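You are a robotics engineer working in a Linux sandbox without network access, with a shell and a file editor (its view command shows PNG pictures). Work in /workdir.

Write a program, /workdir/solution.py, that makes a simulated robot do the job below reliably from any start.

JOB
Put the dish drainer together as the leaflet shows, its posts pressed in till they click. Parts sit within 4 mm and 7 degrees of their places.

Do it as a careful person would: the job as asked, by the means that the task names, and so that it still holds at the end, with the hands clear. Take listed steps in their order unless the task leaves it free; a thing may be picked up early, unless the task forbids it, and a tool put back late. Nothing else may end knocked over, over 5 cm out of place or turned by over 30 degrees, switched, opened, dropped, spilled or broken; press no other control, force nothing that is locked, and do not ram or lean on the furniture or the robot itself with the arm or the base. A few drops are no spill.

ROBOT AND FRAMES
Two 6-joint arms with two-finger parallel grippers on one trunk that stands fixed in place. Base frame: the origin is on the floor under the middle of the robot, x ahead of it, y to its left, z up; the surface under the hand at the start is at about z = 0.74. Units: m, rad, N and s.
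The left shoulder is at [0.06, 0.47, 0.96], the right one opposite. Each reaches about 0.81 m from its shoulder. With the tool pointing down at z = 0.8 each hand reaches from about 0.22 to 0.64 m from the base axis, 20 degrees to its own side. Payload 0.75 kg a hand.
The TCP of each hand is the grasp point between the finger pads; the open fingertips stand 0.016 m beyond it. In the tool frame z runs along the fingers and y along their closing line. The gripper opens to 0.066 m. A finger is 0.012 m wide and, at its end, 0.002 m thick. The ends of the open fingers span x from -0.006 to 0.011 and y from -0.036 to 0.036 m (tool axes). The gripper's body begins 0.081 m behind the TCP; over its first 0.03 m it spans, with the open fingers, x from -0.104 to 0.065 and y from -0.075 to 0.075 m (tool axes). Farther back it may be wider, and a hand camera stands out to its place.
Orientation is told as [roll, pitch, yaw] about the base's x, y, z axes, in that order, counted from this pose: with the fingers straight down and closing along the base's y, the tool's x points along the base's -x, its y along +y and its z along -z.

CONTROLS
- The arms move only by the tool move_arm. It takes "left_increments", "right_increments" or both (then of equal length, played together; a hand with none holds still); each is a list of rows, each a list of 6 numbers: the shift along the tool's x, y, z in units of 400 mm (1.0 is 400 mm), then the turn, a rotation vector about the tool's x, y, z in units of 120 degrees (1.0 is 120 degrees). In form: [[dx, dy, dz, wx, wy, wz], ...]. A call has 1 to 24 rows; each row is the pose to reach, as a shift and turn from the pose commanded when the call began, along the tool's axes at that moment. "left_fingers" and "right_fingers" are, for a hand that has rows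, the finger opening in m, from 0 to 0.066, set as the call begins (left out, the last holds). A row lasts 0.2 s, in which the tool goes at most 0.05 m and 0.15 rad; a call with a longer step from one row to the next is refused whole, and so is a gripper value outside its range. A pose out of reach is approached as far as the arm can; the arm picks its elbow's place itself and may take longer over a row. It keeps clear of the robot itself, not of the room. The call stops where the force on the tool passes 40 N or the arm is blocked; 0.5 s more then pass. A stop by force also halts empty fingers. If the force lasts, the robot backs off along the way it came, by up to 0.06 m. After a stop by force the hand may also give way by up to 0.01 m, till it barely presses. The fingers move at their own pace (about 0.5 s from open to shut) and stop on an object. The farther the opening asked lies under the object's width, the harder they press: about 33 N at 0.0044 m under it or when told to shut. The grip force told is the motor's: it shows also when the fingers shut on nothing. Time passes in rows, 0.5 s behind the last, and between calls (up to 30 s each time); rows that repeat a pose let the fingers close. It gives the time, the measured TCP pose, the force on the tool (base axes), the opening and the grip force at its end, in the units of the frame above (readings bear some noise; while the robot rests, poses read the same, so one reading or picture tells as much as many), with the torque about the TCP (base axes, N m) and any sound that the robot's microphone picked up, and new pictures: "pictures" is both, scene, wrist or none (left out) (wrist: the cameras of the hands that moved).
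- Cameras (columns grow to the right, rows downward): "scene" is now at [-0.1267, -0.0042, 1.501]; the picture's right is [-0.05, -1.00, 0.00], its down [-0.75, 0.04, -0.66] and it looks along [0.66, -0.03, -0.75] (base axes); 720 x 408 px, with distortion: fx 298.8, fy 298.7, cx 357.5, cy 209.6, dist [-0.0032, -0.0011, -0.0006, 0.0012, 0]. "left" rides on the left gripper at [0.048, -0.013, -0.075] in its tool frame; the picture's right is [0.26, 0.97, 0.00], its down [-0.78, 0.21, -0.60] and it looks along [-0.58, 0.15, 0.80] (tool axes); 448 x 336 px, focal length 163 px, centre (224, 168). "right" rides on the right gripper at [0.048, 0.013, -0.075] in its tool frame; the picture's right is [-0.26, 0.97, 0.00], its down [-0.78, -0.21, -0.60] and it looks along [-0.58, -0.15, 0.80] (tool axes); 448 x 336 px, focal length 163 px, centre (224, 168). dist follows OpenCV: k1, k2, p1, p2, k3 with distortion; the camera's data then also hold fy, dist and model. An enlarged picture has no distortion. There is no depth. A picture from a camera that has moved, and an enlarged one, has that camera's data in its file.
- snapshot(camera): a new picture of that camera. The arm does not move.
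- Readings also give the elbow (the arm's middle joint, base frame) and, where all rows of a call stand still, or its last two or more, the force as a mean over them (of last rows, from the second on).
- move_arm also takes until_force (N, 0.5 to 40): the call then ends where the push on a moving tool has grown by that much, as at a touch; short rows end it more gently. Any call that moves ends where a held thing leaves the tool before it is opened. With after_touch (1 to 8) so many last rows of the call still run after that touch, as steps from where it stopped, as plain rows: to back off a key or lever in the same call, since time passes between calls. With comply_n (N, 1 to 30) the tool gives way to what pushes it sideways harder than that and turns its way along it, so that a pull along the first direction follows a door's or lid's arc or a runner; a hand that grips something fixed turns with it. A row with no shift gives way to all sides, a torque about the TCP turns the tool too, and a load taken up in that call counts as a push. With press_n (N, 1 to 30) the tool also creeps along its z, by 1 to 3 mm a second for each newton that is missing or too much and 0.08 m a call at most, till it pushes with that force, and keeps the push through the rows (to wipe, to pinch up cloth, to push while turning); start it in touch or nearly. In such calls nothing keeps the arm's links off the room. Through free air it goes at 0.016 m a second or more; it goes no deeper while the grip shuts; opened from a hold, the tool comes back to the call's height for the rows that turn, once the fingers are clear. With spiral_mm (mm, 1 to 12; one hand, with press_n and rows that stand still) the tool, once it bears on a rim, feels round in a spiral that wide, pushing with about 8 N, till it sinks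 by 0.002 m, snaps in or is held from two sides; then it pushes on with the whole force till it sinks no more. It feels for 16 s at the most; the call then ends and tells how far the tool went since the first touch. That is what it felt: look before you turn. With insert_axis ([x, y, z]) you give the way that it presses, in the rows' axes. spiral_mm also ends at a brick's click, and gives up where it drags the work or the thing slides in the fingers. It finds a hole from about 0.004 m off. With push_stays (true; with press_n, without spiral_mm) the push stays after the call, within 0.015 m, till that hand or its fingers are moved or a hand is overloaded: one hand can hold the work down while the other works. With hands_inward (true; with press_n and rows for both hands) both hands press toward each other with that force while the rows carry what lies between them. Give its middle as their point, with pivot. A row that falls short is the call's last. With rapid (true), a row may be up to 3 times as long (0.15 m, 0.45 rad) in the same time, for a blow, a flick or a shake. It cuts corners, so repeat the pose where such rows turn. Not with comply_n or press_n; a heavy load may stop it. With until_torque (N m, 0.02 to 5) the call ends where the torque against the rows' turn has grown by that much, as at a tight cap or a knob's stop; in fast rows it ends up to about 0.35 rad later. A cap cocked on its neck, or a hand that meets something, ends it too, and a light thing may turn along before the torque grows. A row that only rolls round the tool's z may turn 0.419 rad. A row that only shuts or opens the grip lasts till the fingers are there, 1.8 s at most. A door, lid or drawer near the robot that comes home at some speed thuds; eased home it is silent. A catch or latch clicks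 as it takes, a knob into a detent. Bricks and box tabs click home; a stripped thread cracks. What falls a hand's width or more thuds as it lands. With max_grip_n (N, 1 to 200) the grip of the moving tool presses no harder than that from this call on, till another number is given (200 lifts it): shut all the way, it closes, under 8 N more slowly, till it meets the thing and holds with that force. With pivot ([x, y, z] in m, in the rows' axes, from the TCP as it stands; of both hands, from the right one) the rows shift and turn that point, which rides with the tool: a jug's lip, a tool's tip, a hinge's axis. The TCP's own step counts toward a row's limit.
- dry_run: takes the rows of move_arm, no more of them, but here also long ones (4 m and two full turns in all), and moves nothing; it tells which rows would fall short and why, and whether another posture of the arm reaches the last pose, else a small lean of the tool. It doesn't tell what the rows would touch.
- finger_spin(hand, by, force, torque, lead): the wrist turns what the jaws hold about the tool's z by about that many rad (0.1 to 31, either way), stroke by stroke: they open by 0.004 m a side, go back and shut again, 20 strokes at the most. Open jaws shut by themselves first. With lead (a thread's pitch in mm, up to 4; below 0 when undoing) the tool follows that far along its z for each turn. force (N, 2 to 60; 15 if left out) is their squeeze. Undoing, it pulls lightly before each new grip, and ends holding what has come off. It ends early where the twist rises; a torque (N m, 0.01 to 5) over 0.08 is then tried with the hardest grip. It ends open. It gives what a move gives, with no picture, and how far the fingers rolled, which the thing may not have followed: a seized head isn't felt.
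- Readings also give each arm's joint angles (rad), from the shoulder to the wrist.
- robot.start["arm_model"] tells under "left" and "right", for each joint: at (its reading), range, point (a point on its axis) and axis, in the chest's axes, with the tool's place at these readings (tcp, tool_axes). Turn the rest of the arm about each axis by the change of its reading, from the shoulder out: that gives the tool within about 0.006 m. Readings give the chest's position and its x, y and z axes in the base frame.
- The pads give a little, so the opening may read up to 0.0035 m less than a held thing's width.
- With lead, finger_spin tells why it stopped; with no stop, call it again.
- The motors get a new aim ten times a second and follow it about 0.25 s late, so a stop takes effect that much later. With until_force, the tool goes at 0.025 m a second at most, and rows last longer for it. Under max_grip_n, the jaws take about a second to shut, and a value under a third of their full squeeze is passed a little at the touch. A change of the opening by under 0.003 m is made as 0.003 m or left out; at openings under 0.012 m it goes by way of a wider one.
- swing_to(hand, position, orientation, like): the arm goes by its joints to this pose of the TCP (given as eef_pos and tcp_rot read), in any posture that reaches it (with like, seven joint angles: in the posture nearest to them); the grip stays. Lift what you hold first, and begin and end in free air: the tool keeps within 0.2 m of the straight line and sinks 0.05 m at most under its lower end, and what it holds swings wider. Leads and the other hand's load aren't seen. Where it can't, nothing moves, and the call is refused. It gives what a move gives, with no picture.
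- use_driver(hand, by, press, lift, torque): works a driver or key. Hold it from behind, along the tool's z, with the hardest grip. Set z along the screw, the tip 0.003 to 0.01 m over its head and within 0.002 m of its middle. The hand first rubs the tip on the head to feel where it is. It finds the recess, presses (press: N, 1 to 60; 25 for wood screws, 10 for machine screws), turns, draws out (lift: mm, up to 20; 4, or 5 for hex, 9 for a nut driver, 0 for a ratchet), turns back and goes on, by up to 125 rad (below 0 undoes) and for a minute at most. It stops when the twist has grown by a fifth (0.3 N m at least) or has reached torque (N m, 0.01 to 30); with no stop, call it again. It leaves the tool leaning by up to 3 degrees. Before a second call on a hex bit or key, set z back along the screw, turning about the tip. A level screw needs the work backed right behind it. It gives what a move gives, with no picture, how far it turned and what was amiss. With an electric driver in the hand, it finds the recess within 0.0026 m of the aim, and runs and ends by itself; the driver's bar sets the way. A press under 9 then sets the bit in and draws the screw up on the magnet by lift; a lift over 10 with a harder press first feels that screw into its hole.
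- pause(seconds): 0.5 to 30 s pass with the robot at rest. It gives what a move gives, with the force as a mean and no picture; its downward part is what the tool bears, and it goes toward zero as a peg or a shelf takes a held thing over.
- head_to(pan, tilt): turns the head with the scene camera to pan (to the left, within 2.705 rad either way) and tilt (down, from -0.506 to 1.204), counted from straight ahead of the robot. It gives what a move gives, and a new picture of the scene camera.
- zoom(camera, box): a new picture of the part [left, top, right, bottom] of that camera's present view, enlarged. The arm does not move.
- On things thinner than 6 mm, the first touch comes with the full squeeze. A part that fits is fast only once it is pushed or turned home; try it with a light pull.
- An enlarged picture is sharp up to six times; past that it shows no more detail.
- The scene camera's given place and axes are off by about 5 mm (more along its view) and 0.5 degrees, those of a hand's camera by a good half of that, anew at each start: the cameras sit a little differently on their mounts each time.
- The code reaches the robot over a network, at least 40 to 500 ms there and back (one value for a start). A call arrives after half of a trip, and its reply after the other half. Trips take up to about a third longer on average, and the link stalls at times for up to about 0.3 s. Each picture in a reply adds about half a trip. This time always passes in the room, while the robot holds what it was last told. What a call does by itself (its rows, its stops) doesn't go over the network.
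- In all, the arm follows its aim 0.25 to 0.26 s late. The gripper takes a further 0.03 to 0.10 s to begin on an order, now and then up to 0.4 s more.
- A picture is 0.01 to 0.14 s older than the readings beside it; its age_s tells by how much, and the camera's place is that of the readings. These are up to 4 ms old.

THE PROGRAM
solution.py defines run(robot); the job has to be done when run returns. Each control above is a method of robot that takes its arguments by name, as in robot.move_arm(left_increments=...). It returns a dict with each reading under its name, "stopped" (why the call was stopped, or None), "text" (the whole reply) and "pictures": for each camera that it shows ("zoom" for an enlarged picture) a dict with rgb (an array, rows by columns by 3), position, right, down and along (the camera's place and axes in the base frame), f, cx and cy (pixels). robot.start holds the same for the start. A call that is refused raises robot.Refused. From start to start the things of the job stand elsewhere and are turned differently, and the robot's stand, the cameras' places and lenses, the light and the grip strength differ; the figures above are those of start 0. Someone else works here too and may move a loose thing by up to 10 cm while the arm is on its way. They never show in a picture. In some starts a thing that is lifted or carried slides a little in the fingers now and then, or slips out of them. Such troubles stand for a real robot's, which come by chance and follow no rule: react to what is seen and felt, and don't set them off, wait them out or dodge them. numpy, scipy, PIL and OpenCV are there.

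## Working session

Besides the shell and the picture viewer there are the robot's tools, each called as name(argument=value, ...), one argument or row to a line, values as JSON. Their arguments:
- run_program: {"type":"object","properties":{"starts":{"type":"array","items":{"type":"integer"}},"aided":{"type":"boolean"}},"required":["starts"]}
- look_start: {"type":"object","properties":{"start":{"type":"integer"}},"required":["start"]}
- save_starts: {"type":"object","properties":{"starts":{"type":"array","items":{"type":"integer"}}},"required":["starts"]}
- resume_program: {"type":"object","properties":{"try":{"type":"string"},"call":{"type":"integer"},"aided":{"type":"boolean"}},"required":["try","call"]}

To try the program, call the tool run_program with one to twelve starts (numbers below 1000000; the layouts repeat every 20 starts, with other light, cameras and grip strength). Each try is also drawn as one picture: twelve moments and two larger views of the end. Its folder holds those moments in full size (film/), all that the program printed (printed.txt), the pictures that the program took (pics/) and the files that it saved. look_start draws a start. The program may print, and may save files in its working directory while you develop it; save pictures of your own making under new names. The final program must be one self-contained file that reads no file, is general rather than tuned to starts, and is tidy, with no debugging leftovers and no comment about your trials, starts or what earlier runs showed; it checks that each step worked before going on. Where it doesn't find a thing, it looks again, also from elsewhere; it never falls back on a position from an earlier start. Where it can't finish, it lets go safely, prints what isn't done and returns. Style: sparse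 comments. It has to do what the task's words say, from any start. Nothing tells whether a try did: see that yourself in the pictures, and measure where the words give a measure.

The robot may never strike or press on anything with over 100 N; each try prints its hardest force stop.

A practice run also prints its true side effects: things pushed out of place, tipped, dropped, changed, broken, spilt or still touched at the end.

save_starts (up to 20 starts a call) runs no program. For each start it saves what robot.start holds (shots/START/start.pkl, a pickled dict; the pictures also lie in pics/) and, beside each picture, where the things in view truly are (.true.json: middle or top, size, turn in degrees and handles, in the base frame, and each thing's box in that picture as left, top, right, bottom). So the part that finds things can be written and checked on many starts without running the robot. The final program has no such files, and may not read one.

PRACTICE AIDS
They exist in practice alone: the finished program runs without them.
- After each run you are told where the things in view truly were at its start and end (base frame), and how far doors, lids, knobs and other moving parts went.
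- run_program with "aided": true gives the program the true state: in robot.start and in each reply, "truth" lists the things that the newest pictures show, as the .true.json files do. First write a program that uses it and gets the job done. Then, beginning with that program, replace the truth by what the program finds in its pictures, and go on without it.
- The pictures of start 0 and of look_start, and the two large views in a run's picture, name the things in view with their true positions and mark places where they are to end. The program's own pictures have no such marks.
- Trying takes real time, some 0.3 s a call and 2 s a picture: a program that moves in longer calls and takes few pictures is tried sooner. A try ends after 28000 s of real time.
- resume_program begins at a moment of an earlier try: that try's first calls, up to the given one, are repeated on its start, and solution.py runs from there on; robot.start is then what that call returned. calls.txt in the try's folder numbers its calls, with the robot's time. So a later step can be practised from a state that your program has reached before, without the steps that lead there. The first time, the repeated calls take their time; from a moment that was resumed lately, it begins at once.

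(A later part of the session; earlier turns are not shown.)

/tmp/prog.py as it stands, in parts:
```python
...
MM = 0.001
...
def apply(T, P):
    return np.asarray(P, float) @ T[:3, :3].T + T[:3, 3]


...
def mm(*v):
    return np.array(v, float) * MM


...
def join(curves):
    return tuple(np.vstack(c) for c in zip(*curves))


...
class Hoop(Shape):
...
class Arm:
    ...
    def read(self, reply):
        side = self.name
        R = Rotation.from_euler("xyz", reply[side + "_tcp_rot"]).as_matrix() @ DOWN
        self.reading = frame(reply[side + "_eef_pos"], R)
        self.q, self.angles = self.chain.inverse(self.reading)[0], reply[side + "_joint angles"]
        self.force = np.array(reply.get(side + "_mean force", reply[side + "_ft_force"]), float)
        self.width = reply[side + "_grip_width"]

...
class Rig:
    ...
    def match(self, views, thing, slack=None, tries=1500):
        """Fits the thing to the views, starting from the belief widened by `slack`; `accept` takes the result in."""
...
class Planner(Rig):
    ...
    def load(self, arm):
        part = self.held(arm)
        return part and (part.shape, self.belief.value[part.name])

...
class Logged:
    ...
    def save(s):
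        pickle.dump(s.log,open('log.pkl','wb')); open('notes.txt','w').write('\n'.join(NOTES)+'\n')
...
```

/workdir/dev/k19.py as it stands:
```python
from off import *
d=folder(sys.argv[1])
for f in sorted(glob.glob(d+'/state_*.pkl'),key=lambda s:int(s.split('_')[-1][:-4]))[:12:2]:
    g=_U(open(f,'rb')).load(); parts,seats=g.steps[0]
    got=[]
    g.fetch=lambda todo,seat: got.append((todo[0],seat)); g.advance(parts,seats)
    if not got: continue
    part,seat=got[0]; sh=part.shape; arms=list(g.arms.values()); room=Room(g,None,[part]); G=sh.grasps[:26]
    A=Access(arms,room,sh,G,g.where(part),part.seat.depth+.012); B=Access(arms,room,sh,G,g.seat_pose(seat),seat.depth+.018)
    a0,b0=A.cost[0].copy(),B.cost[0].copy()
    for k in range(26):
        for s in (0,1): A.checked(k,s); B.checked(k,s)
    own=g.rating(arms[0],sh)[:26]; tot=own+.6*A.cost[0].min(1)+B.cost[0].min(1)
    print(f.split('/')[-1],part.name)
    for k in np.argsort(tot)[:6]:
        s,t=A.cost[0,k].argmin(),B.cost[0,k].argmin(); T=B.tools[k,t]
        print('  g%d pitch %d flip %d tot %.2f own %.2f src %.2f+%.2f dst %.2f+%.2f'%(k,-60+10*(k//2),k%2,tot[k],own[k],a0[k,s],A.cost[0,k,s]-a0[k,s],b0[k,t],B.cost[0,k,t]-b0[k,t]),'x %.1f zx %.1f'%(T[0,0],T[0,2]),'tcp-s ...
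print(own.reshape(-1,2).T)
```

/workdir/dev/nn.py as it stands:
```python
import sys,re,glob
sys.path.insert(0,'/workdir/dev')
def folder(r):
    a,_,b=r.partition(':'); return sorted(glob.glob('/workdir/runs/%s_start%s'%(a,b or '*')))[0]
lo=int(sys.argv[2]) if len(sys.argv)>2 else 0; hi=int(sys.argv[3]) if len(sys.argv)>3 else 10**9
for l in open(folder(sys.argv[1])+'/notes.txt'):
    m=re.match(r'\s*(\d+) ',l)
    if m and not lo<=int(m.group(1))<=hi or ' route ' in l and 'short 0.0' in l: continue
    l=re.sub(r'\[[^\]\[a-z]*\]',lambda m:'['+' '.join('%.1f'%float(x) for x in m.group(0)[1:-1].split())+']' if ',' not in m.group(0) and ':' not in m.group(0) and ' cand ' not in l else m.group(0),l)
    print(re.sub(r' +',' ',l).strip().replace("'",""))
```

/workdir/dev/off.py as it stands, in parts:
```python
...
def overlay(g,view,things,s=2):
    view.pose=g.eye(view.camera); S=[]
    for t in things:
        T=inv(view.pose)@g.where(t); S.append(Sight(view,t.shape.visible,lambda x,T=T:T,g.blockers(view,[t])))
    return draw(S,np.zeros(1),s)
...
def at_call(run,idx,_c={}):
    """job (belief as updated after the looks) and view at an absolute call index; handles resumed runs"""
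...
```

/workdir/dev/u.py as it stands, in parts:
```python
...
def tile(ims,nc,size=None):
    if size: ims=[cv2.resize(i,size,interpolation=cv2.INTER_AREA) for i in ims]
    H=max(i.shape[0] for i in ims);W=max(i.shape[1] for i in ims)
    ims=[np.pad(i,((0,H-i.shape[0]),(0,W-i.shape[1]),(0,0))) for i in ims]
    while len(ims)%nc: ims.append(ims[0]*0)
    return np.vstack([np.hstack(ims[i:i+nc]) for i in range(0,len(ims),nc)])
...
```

```bash
cd /workdir/dev; sed -i 's/^from off import \*/from off import *\nfrom off import _U/' k19.py; python k19.py 040:208
```

```text
state_35.pkl hoop 1
  g11 pitch -10 flip 1 tot 0.06 own 0.00 src 0.03+0.00 dst 0.04+0.00 x 1.0 zx 0.2 tcp-seat -44
  g6 pitch -30 flip 0 tot 0.52 own 0.00 src 0.24+0.00 dst 0.38+0.00 x -0.9 zx 0.5 tcp-seat -40
  g13 pitch 0 flip 1 tot 0.61 own 0.60 src 0.00+0.01 dst 0.00+0.00 x 1.0 zx 0.0 tcp-seat -43
  g12 pitch 0 flip 0 tot 0.61 own 0.60 src 0.00+0.00 dst 0.01+0.00 x -1.0 zx 0.0 tcp-seat -37
  g10 pitch -10 flip 0 tot 0.66 own 0.60 src 0.03+0.00 dst 0.04+0.00 x -1.0 zx 0.2 tcp-seat -38
  g8 pitch -20 flip 0 tot 0.83 own 0.60 src 0.11+0.00 dst 0.16+0.00 x -0.9 zx 0.3 tcp-seat -39
state_93.pkl hoop 2
  g6 pitch -30 flip 0 tot 0.87 own 0.00 src 0.23+0.00 dst 0.39+0.34 x -0.9 zx 0.5 tcp-seat -40
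  g11 pitch -10 flip 1 tot 1.12 own 0.00 src 0.03+0.00 dst 0.04+1.06 x 1.0 zx 0.2 tcp-seat -44
  g8 pitch -20 flip 0 tot 1.36 own 0.60 src 0.10+0.00 dst 0.17+0.53 x -0.9 zx 0.3 tcp-seat -39
  g9 pitch -20 flip 1 tot 1.50 own 0.60 src 0.10+0.00 dst 0.17+0.67 x 0.9 zx 0.3 tcp-seat -44
  g4 pitch -40 flip 0 tot 1.54 own 0.00 src 0.93+0.00 dst 0.71+0.27 x -0.8 zx 0.6 tcp-seat -41
  g10 pitch -10 flip 0 tot 1.55 own 0.60 src 0.03+0.00 dst 0.04+0.89 x -1.0 zx 0.2 tcp-seat -38
state_154.pkl hoop 3
  g6 pitch -30 flip 0 tot 1.09 own 0.00 src 0.23+0.00 dst 0.41+0.54 x -0.9 zx 0.5 tcp-seat -40
  g11 pitch -10 flip 1 tot 1.46 own 0.00 src 0.03+0.00 dst 0.04+1.40 x 1.0 zx 0.2 tcp-seat -44
  g4 pitch -40 flip 0 tot 1.55 own 0.00 src 0.62+0.00 dst 0.75+0.43 x -0.8 zx 0.6 tcp-seat -41
  g8 pitch -20 flip 0 tot 1.60 own 0.60 src 0.10+0.00 dst 0.18+0.76 x -0.9 zx 0.3 tcp-seat -39
  g9 pitch -20 flip 1 tot 1.79 own 0.60 src 0.10+0.00 dst 0.18+0.95 x 0.9 zx 0.3 tcp-seat -44
  g10 pitch -10 flip 0 tot 1.86 own 0.60 src 0.03+0.00 dst 0.04+1.20 x -1.0 zx 0.2 tcp-seat -38
state_217.pkl hoop 4
  g11 pitch -10 flip 1 tot 1.31 own 0.00 src 0.03+0.00 dst 0.04+1.25 x 1.0 zx 0.2 tcp-seat -44
  g9 pitch -20 flip 1 tot 1.68 own 0.60 src 0.10+0.00 dst 0.18+0.83 x 0.9 zx 0.3 tcp-seat -44
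  g10 pitch -10 flip 0 tot 1.73 own 0.60 src 0.03+0.00 dst 0.04+1.07 x -1.0 zx 0.2 tcp-seat -38
  g8 pitch -20 flip 0 tot 1.80 own 0.60 src 0.61+0.00 dst 0.18+0.66 x -0.9 zx 0.3 tcp-seat -39
  g12 pitch 0 flip 0 tot 2.14 own 0.60 src 0.00+0.00 dst 0.00+1.54 x -1.0 zx 0.0 tcp-seat -37
  g13 pitch 0 flip 1 tot 2.33 own 0.60 src 0.00+0.01 dst 0.00+1.72 x 1.0 zx 0.0 tcp-seat -43
state_276.pkl hoop 5
  g11 pitch -10 flip 1 tot 1.71 own 0.00 src 0.03+0.00 dst 0.05+1.65 x 1.0 zx 0.2 tcp-seat -44
  g9 pitch -20 flip 1 tot 1.98 own 0.60 src 0.10+0.00 dst 0.19+1.13 x 0.9 zx 0.3 tcp-seat -45
  g10 pitch -10 flip 0 tot 2.08 own 0.60 src 0.03+0.00 dst 0.05+1.41 x -1.0 zx 0.2 tcp-seat -38
  g8 pitch -20 flip 0 tot 2.09 own 0.60 src 0.69+0.00 dst 0.19+0.89 x -0.9 zx 0.3 tcp-seat -39
  g12 pitch 0 flip 0 tot 2.59 own 0.60 src 0.00+0.00 dst 0.00+1.99 x -1.0 zx 0.0 tcp-seat -37
  g13 pitch 0 flip 1 tot 2.82 own 0.60 src 0.00+0.01 dst 0.00+2.22 x 1.0 zx 0.0 tcp-seat -43
state_336.pkl hoop 6
  g11 pitch -10 flip 1 tot 1.62 own 0.00 src 0.03+0.00 dst 0.05+1.56 x 1.0 zx 0.2 tcp-seat -44
  g9 pitch -20 flip 1 tot 1.94 own 0.60 src 0.10+0.00 dst 0.20+1.07 x 0.9 zx 0.3 tcp-seat -45
  g7 pitch -30 flip 1 tot 1.94 own 0.60 src 0.23+0.00 dst 0.49+0.71 x 0.9 zx 0.5 tcp-seat -45
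  g10 pitch -10 flip 0 tot 2.00 own 0.60 src 0.03+0.00 dst 0.05+1.34 x -1.0 zx 0.2 tcp-seat -38
  g8 pitch -20 flip 0 tot 2.08 own 0.60 src 0.72+0.00 dst 0.12+0.94 x 0.9 zx -0.3 tcp-seat 39
  g12 pitch 0 flip 0 tot 2.48 own 0.60 src 0.00+0.00 dst 0.00+1.88 x -1.0 zx 0.0 tcp-seat -37
[[0.6 0.  0.  0.  0.6 0.6 0.6 0.6 0.6 2.7 2.7 2.7 2.7]
 [0.6 0.6 0.6 0.6 0.6 0.  0.6 0.6 0.6 0.6 0.6 0.6 inf]]
```

```bash
cd /workdir/dev; cat > k20.py <<'E'
import glob,re,pickle,numpy as np
from collections import defaultdict
K={(r['run'],r['i']):r for r in pickle.load(open('/tmp/k18.pkl','rb'))}
R=[]
for d in sorted(glob.glob('/workdir/runs/03[3478]_*')+glob.glob('/workdir/runs/04*')):
    try: N=open(d+'/notes.txt').read().split('\n')
    except Exception: continue
    cur=None; run=d.split('/')[-1].replace('_start',':')
    for l in N:
        m=re.match(r'\s*(\d+) +(\S+) ?(.*)',l)
        if not m: continue
        i,w,rest=int(m.group(1)),m.group(2),m.group(3)
        if w=='DELIVER':
            k=K.get((run,i)); cur=dict(run=run,i=i,name=rest.split()[0]+(' %d'%(round(k['pitch']/10)*10) if k else ''),f=[],open=True); R.append(cur)
        if w=='standing' and cur and cur['f']: cur['open']=False
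        if w=='feed' and cur and cur['open']:
            v=[float(x) for x in re.findall(r'-?\d+\.?\d*(?:e[-+]\d+)?',rest)]; cur['f'].append(v)
pickle.dump(R,open('/tmp/k20.pkl','wb'))
G=defaultdict(list)
for r in R:
    f=np.array(r['f'])
    if len(f)<2 or f[0,0]>20: continue
    k=np.flatnonzero(f[:,0]<0.3); 
    if not len(k): continue
    k=k[0]; r['off']=max(f[k,1],f[max(k-1,0),1]) if f[k,0]<-1.5 else f[k,1]; r['bore']=(f[:,9]>4.5).sum(); r['k']=k
    r['lead']=np.abs(f[:k+1,13]).max()
    G[r['name']].append(r)
for n,S in sorted(G.items()):
    if len(S)<10: continue
    off=np.array([r['off'] for r in S]); b=np.array([r['bore'] for r in S])
    print(n,len(S),'off',np.percentile(off,[50,75,90,97]).round(1),'k',np.percentile([r['k'] for r in S],[50,90,100]),'roll lead',np.percentile([r['lead'] for r in S],[50,90]).round(1),' '.join('%.1f-%.1f: %d/%d'%(lo,hi,(b[(off>=lo)&(off<hi)]>0).sum(),((off>=lo)&(off<hi)).sum()) for lo,hi in((0,.7),(.7,1.2),(1.2,1.7),(1.7,2.2),(2.2,9))))
    if n.startswith('hoop'): print('    ',[(r['run'],r['i'],r['off'],int(r['bore'])) for r in S if r['bore']])
E
python k20.py
```

```text
cutlery 35 off [1.2 1.5 1.9 2. ] k [6.  7.6 8. ] roll lead [4.2 7.8] 0.0-0.7: 0/7 0.7-1.2: 0/10 1.2-1.7: 1/12 1.7-2.2: 0/5 2.2-9.0: 0/1
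divider 70 off [1.1 1.5 2.  2.7] k [5. 6. 7.] roll lead [3.6 5.9] 0.0-0.7: 0/13 0.7-1.2: 0/25 1.2-1.7: 0/20 1.7-2.2: 0/6 2.2-9.0: 1/6
hoop -30 87 off [1.1 1.4 1.8 2.1] k [6. 7. 8.] roll lead [10.  15.1] 0.0-0.7: 2/18 0.7-1.2: 2/28 1.2-1.7: 0/29 1.7-2.2: 2/9 2.2-9.0: 1/3
     [('034:138', 184, np.float64(0.9), 3), ('034:138', 252, np.float64(0.6), 1), ('037:172', 181, np.float64(2.1), 3), ('037:172', 250, np.float64(2.2), 3), ('037:172', 987, np.float64(0.9), 3), ('038:184', 365, np.float64(0.5), 3), ('038:190', 114, np.float64(1.8), 1)]
hoop 10 120 off [1.1 1.4 1.8 2.1] k [ 6.  8. 10.] roll lead [5.4 8. ] 0.0-0.7: 1/29 0.7-1.2: 0/36 1.2-1.7: 1/39 1.7-2.2: 0/13 2.2-9.0: 0/3
     [('037:170', 365, np.float64(0.6), 3), ('038:190', 236, np.float64(1.6), 2)]
post 169 off [1.  1.4 2.  2.3] k [ 6.  8. 10.] roll lead [ 5.8 10.4] 0.0-0.7: 9/46 0.7-1.2: 4/59 1.2-1.7: 3/36 1.7-2.2: 6/15 2.2-9.0: 4/13
sponge 36 off [0.9 1.5 1.6 1.8] k [6. 7. 8.] roll lead [4.3 7.6] 0.0-0.7: 0/6 0.7-1.2: 2/17 1.2-1.7: 0/9 1.7-2.2: 0/3 2.2-9.0: 0/1
```

```bash
cd /workdir/dev; python nn.py 040:208 154 400 | grep "standing\|FETCH" | head -12; cat > k21.py <<'E'
from off import *
ims=[]
for a in sys.argv[1:]:
    r,s,i,name=a.split(':')
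    for k in (2,1,0):
        g,v=at_call(r+':'+s,int(i)-k)
        im=overlay(g,v,[g.by[n] for n in name.split(',')],2); im=cv2.resize(im,None,fx=420/im.shape[0],fy=420/im.shape[0],interpolation=cv2.INTER_AREA)
        im=im[:,max(0,(im.shape[1]-560)//2):][:,:560].copy()
        cv2.putText(im,a,(3,14),0,0.5,(255,0,0),1); ims.append(im)
save('v',tile(ims,3))
E
```

```text
154 FETCH hoop 3 left 1.09 lean 30 [0.0 39.9 81.5]
191 standing [3.1 35.1 1.7]
204 standing [0.9 13.9 0.6]
217 FETCH hoop 4 left 1.31 lean 10 [0.0 44.1 79.9]
249 standing [3.6 37.7 1.8]
263 standing [1.5 12.4 0.5]
276 FETCH hoop 5 left 1.71 lean 10 [0.0 44.1 79.9]
309 standing [4.8 34.2 2.7]
322 standing [0.7 12.9 0.6]
336 FETCH hoop 6 left 1.62 lean 10 [0.0 44.1 79.9]
369 standing [2.6 35.3 1.8]
384 standing [1.6 11.6 0.6]
```

```bash
cd /workdir/dev; python k21.py "040:208:191:hoop 3" "040:208:204:hoop 3" "040:208:309:hoop 5"
```

```text
(no output)
```

View /workdir/pics/v.png

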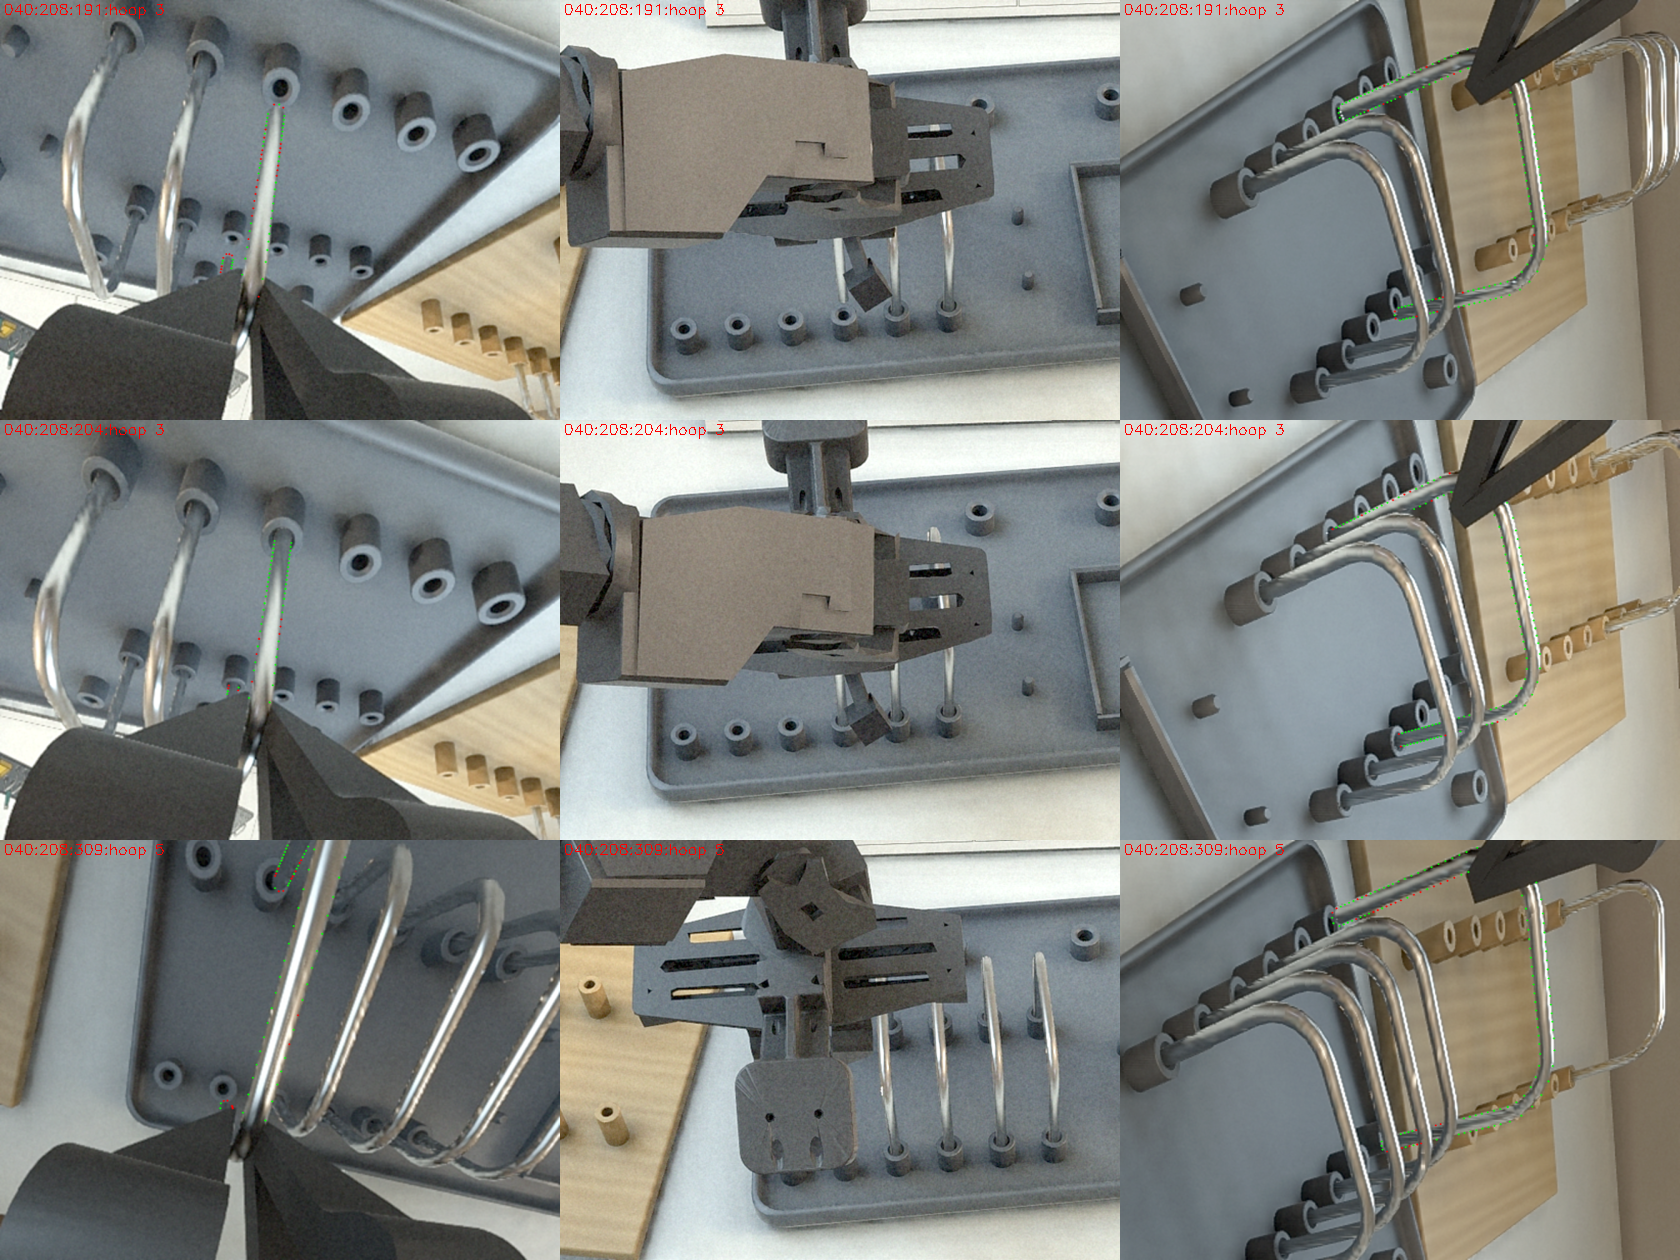

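```bash
cd /workdir/runs/039_start208/pics; python - <<'E'
import cv2,numpy as np
def get(k):
    im=cv2.imread('%03d_zoom.png'%k).astype(float); return (255*(im/np.percentile(im,90)).clip(0,1)**0.8).astype(np.uint8)
R=[]
for k in (364,382,395,413,557,578):
    a=get(k); c=get(k+2)
    T=[cv2.resize(a[0:110,140:320],None,fx=2.2,fy=2.2,interpolation=cv2.INTER_CUBIC),cv2.resize(a[150:260,110:290],None,fx=2.2,fy=2.2,interpolation=cv2.INTER_CUBIC),cv2.resize(c[10:120,100:300],None,fx=2.2,fy=2.2,interpolation=cv2.INTER_CUBIC),cv2.resize(c[190:300,140:340],None,fx=2.2,fy=2.2,interpolation=cv2.INTER_CUBIC)]
    r=np.hstack(T); cv2.putText(r,str(k),(2,16),0,.6,(0,255,255),1); R.append(r)
cv2.imwrite('/workdir/pics/v.png',np.vstack(R))
E
```

```text
(no output)
```

View /workdir/pics/v.png

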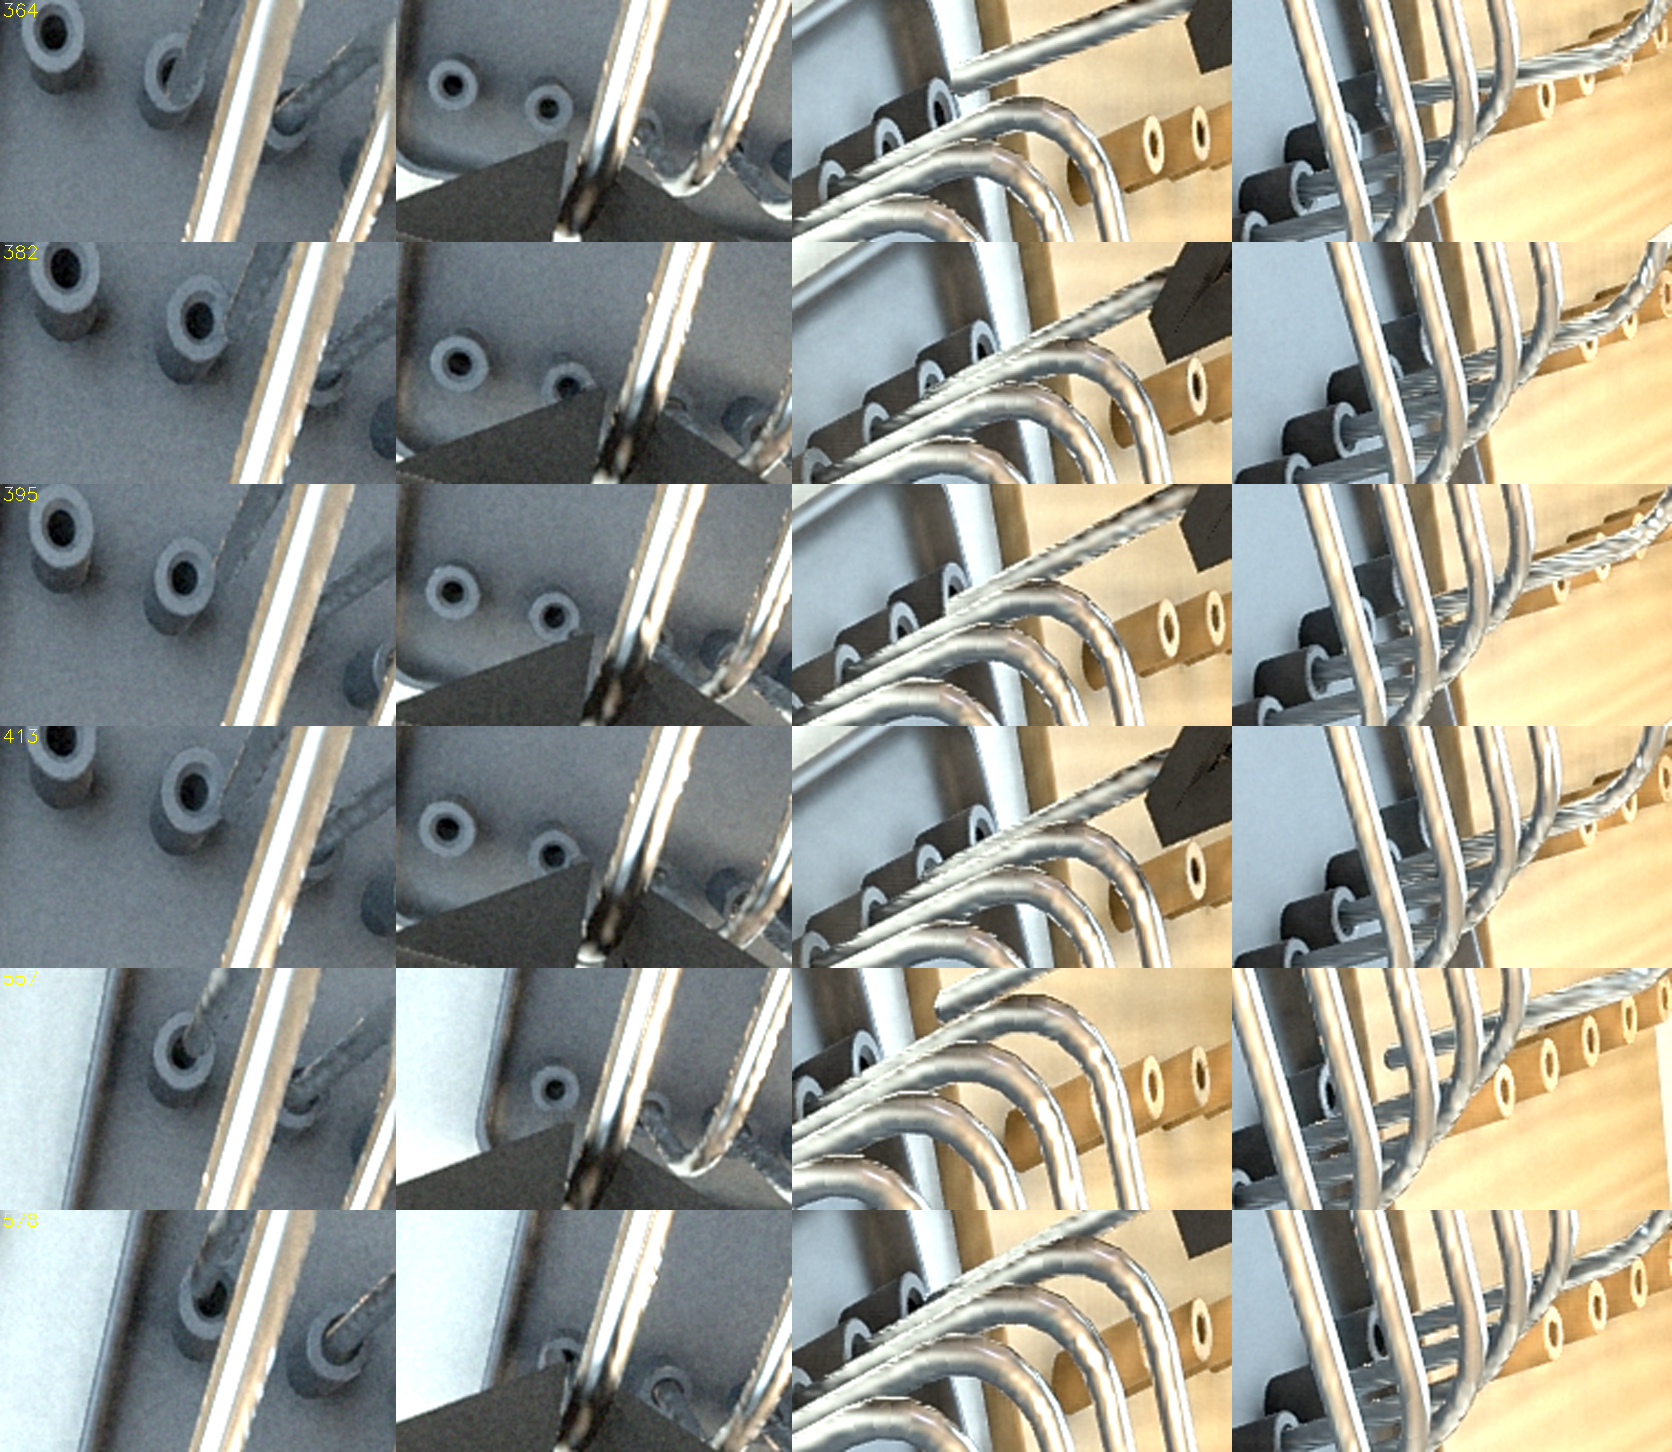

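```bash
cd /workdir/dev; cat > k22.py <<'E'
import pickle,numpy as np
from off import *
from collections import defaultdict
R=pickle.load(open('/tmp/k18.pkl','rb'))
for pitch in (10,-30):
    G=defaultdict(list)
    for r in R:
        if round(r['pitch']/10)*10==pitch and r['bear']==0:
            def y(T):
                P=apply(T,np.vstack([Hoop.feet,mm((0,22,85),(0,-22,85))]))/MM; return P[:,1]
            G[r['run']].append(np.r_[y(r['held'][0]),y(r['held'][-1])])
    A=np.vstack([np.array(v) for v in G.values()]); W=np.vstack([np.array(v)-np.mean(v,0) for v in G.values() if len(v)>1]); n=sum(len(v)-1 for v in G.values())
    print(pitch,len(A),'mean',A.mean(0),'sd',A.std(0),'max',np.abs(A-A.mean(0)).max(0),'within',np.sqrt((W**2).sum(0)/n))
E
python k22.py
```

```text
10 118 mean [ 0.15  0.21 -0.01  0.01  0.16  0.12  0.05  0.03] sd [0.78 0.74 0.34 0.27 1.   0.99 0.39 0.29] max [3.46 3.45 0.98 1.36 4.28 4.   1.18 1.2 ] within [0.76 0.67 0.33 0.28 0.99 0.97 0.39 0.3 ]
-30 80 mean [ 0.15 -0.09 -0.13 -0.25  0.18 -0.12 -0.13 -0.28] sd [0.9  1.11 0.59 0.59 1.14 1.27 0.63 0.62] max [4.05 4.91 1.97 2.82 3.5  5.51 2.02 3.07] within [0.65 0.78 0.5  0.35 0.93 0.78 0.53 0.37]
```

```bash
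cd /workdir/dev; ls; wc -l s?_*.py; ls /workdir; free -m
```

```text
a1.py
a10.py
a2.py
a3.py
a4.py
a5.py
a6.py
a7.py
a8.py
a9.py
b1.py
b2.py
b3.py
c1.py
c2.py
c3.py
c4.py
c5.py
c6.py
c7.py
cal1.pkl
cat.py
d1.py
d2.py
d3.py
d4.py
d5.py
d6.py
d7.py
d8.py
d_log.py
e1.py
e2.py
e3.py
e38.py
e4.py
ed.py
f1.py
f2.py
f3.py
f4.py
f5.py
f6.py
f7.py
f8.py
f9.py
final.py
final_a.py
g1.py
g2.py
g3.py
g4.py
g5.py
g6.py
g7.py
h1.py
k1.py
k10.py
k11.py
k12.py
k13.py
k14.py
k15.py
k16.py
k17.py
k18.py
k19.py
k2.py
k20.py
k21.py
k22.py
k3.py
k4.py
k5.py
k6.py
k7.py
k8.py
k9.py
kin0.py
lint.py
m0.py
mk.sh
nn.py
off.py
old
pl.py
q.py
r1.py
s1_core.py
s2_models.py
s3_belief.py
s4_rig.py
s5_plan.py
s6_find.py
s7_job.py
slides.py
sol_023.py
st.py
t1.py
t2.py
t3.py
t4.py
t5.py
t6.py
t7.py
t8.py
t9.py
u.py
v1.py
v2.py
v3.py
v4.py
w1.py
x1.py
x2.py
x3.py
x4.py
x5.py
x6.py
x7.py
x8.py
x_lib.py
   436 s1_core.py
   359 s2_models.py
   239 s3_belief.py
   274 s4_rig.py
   225 s5_plan.py
   201 s6_find.py
   564 s7_job.py
  2298 total
dev
pics
runs
shots
solution.py
start0
               total        used        free      shared  buff/cache   available
Mem:            3984         396        3232          13         614        3588
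Swap:              0           0           0
```

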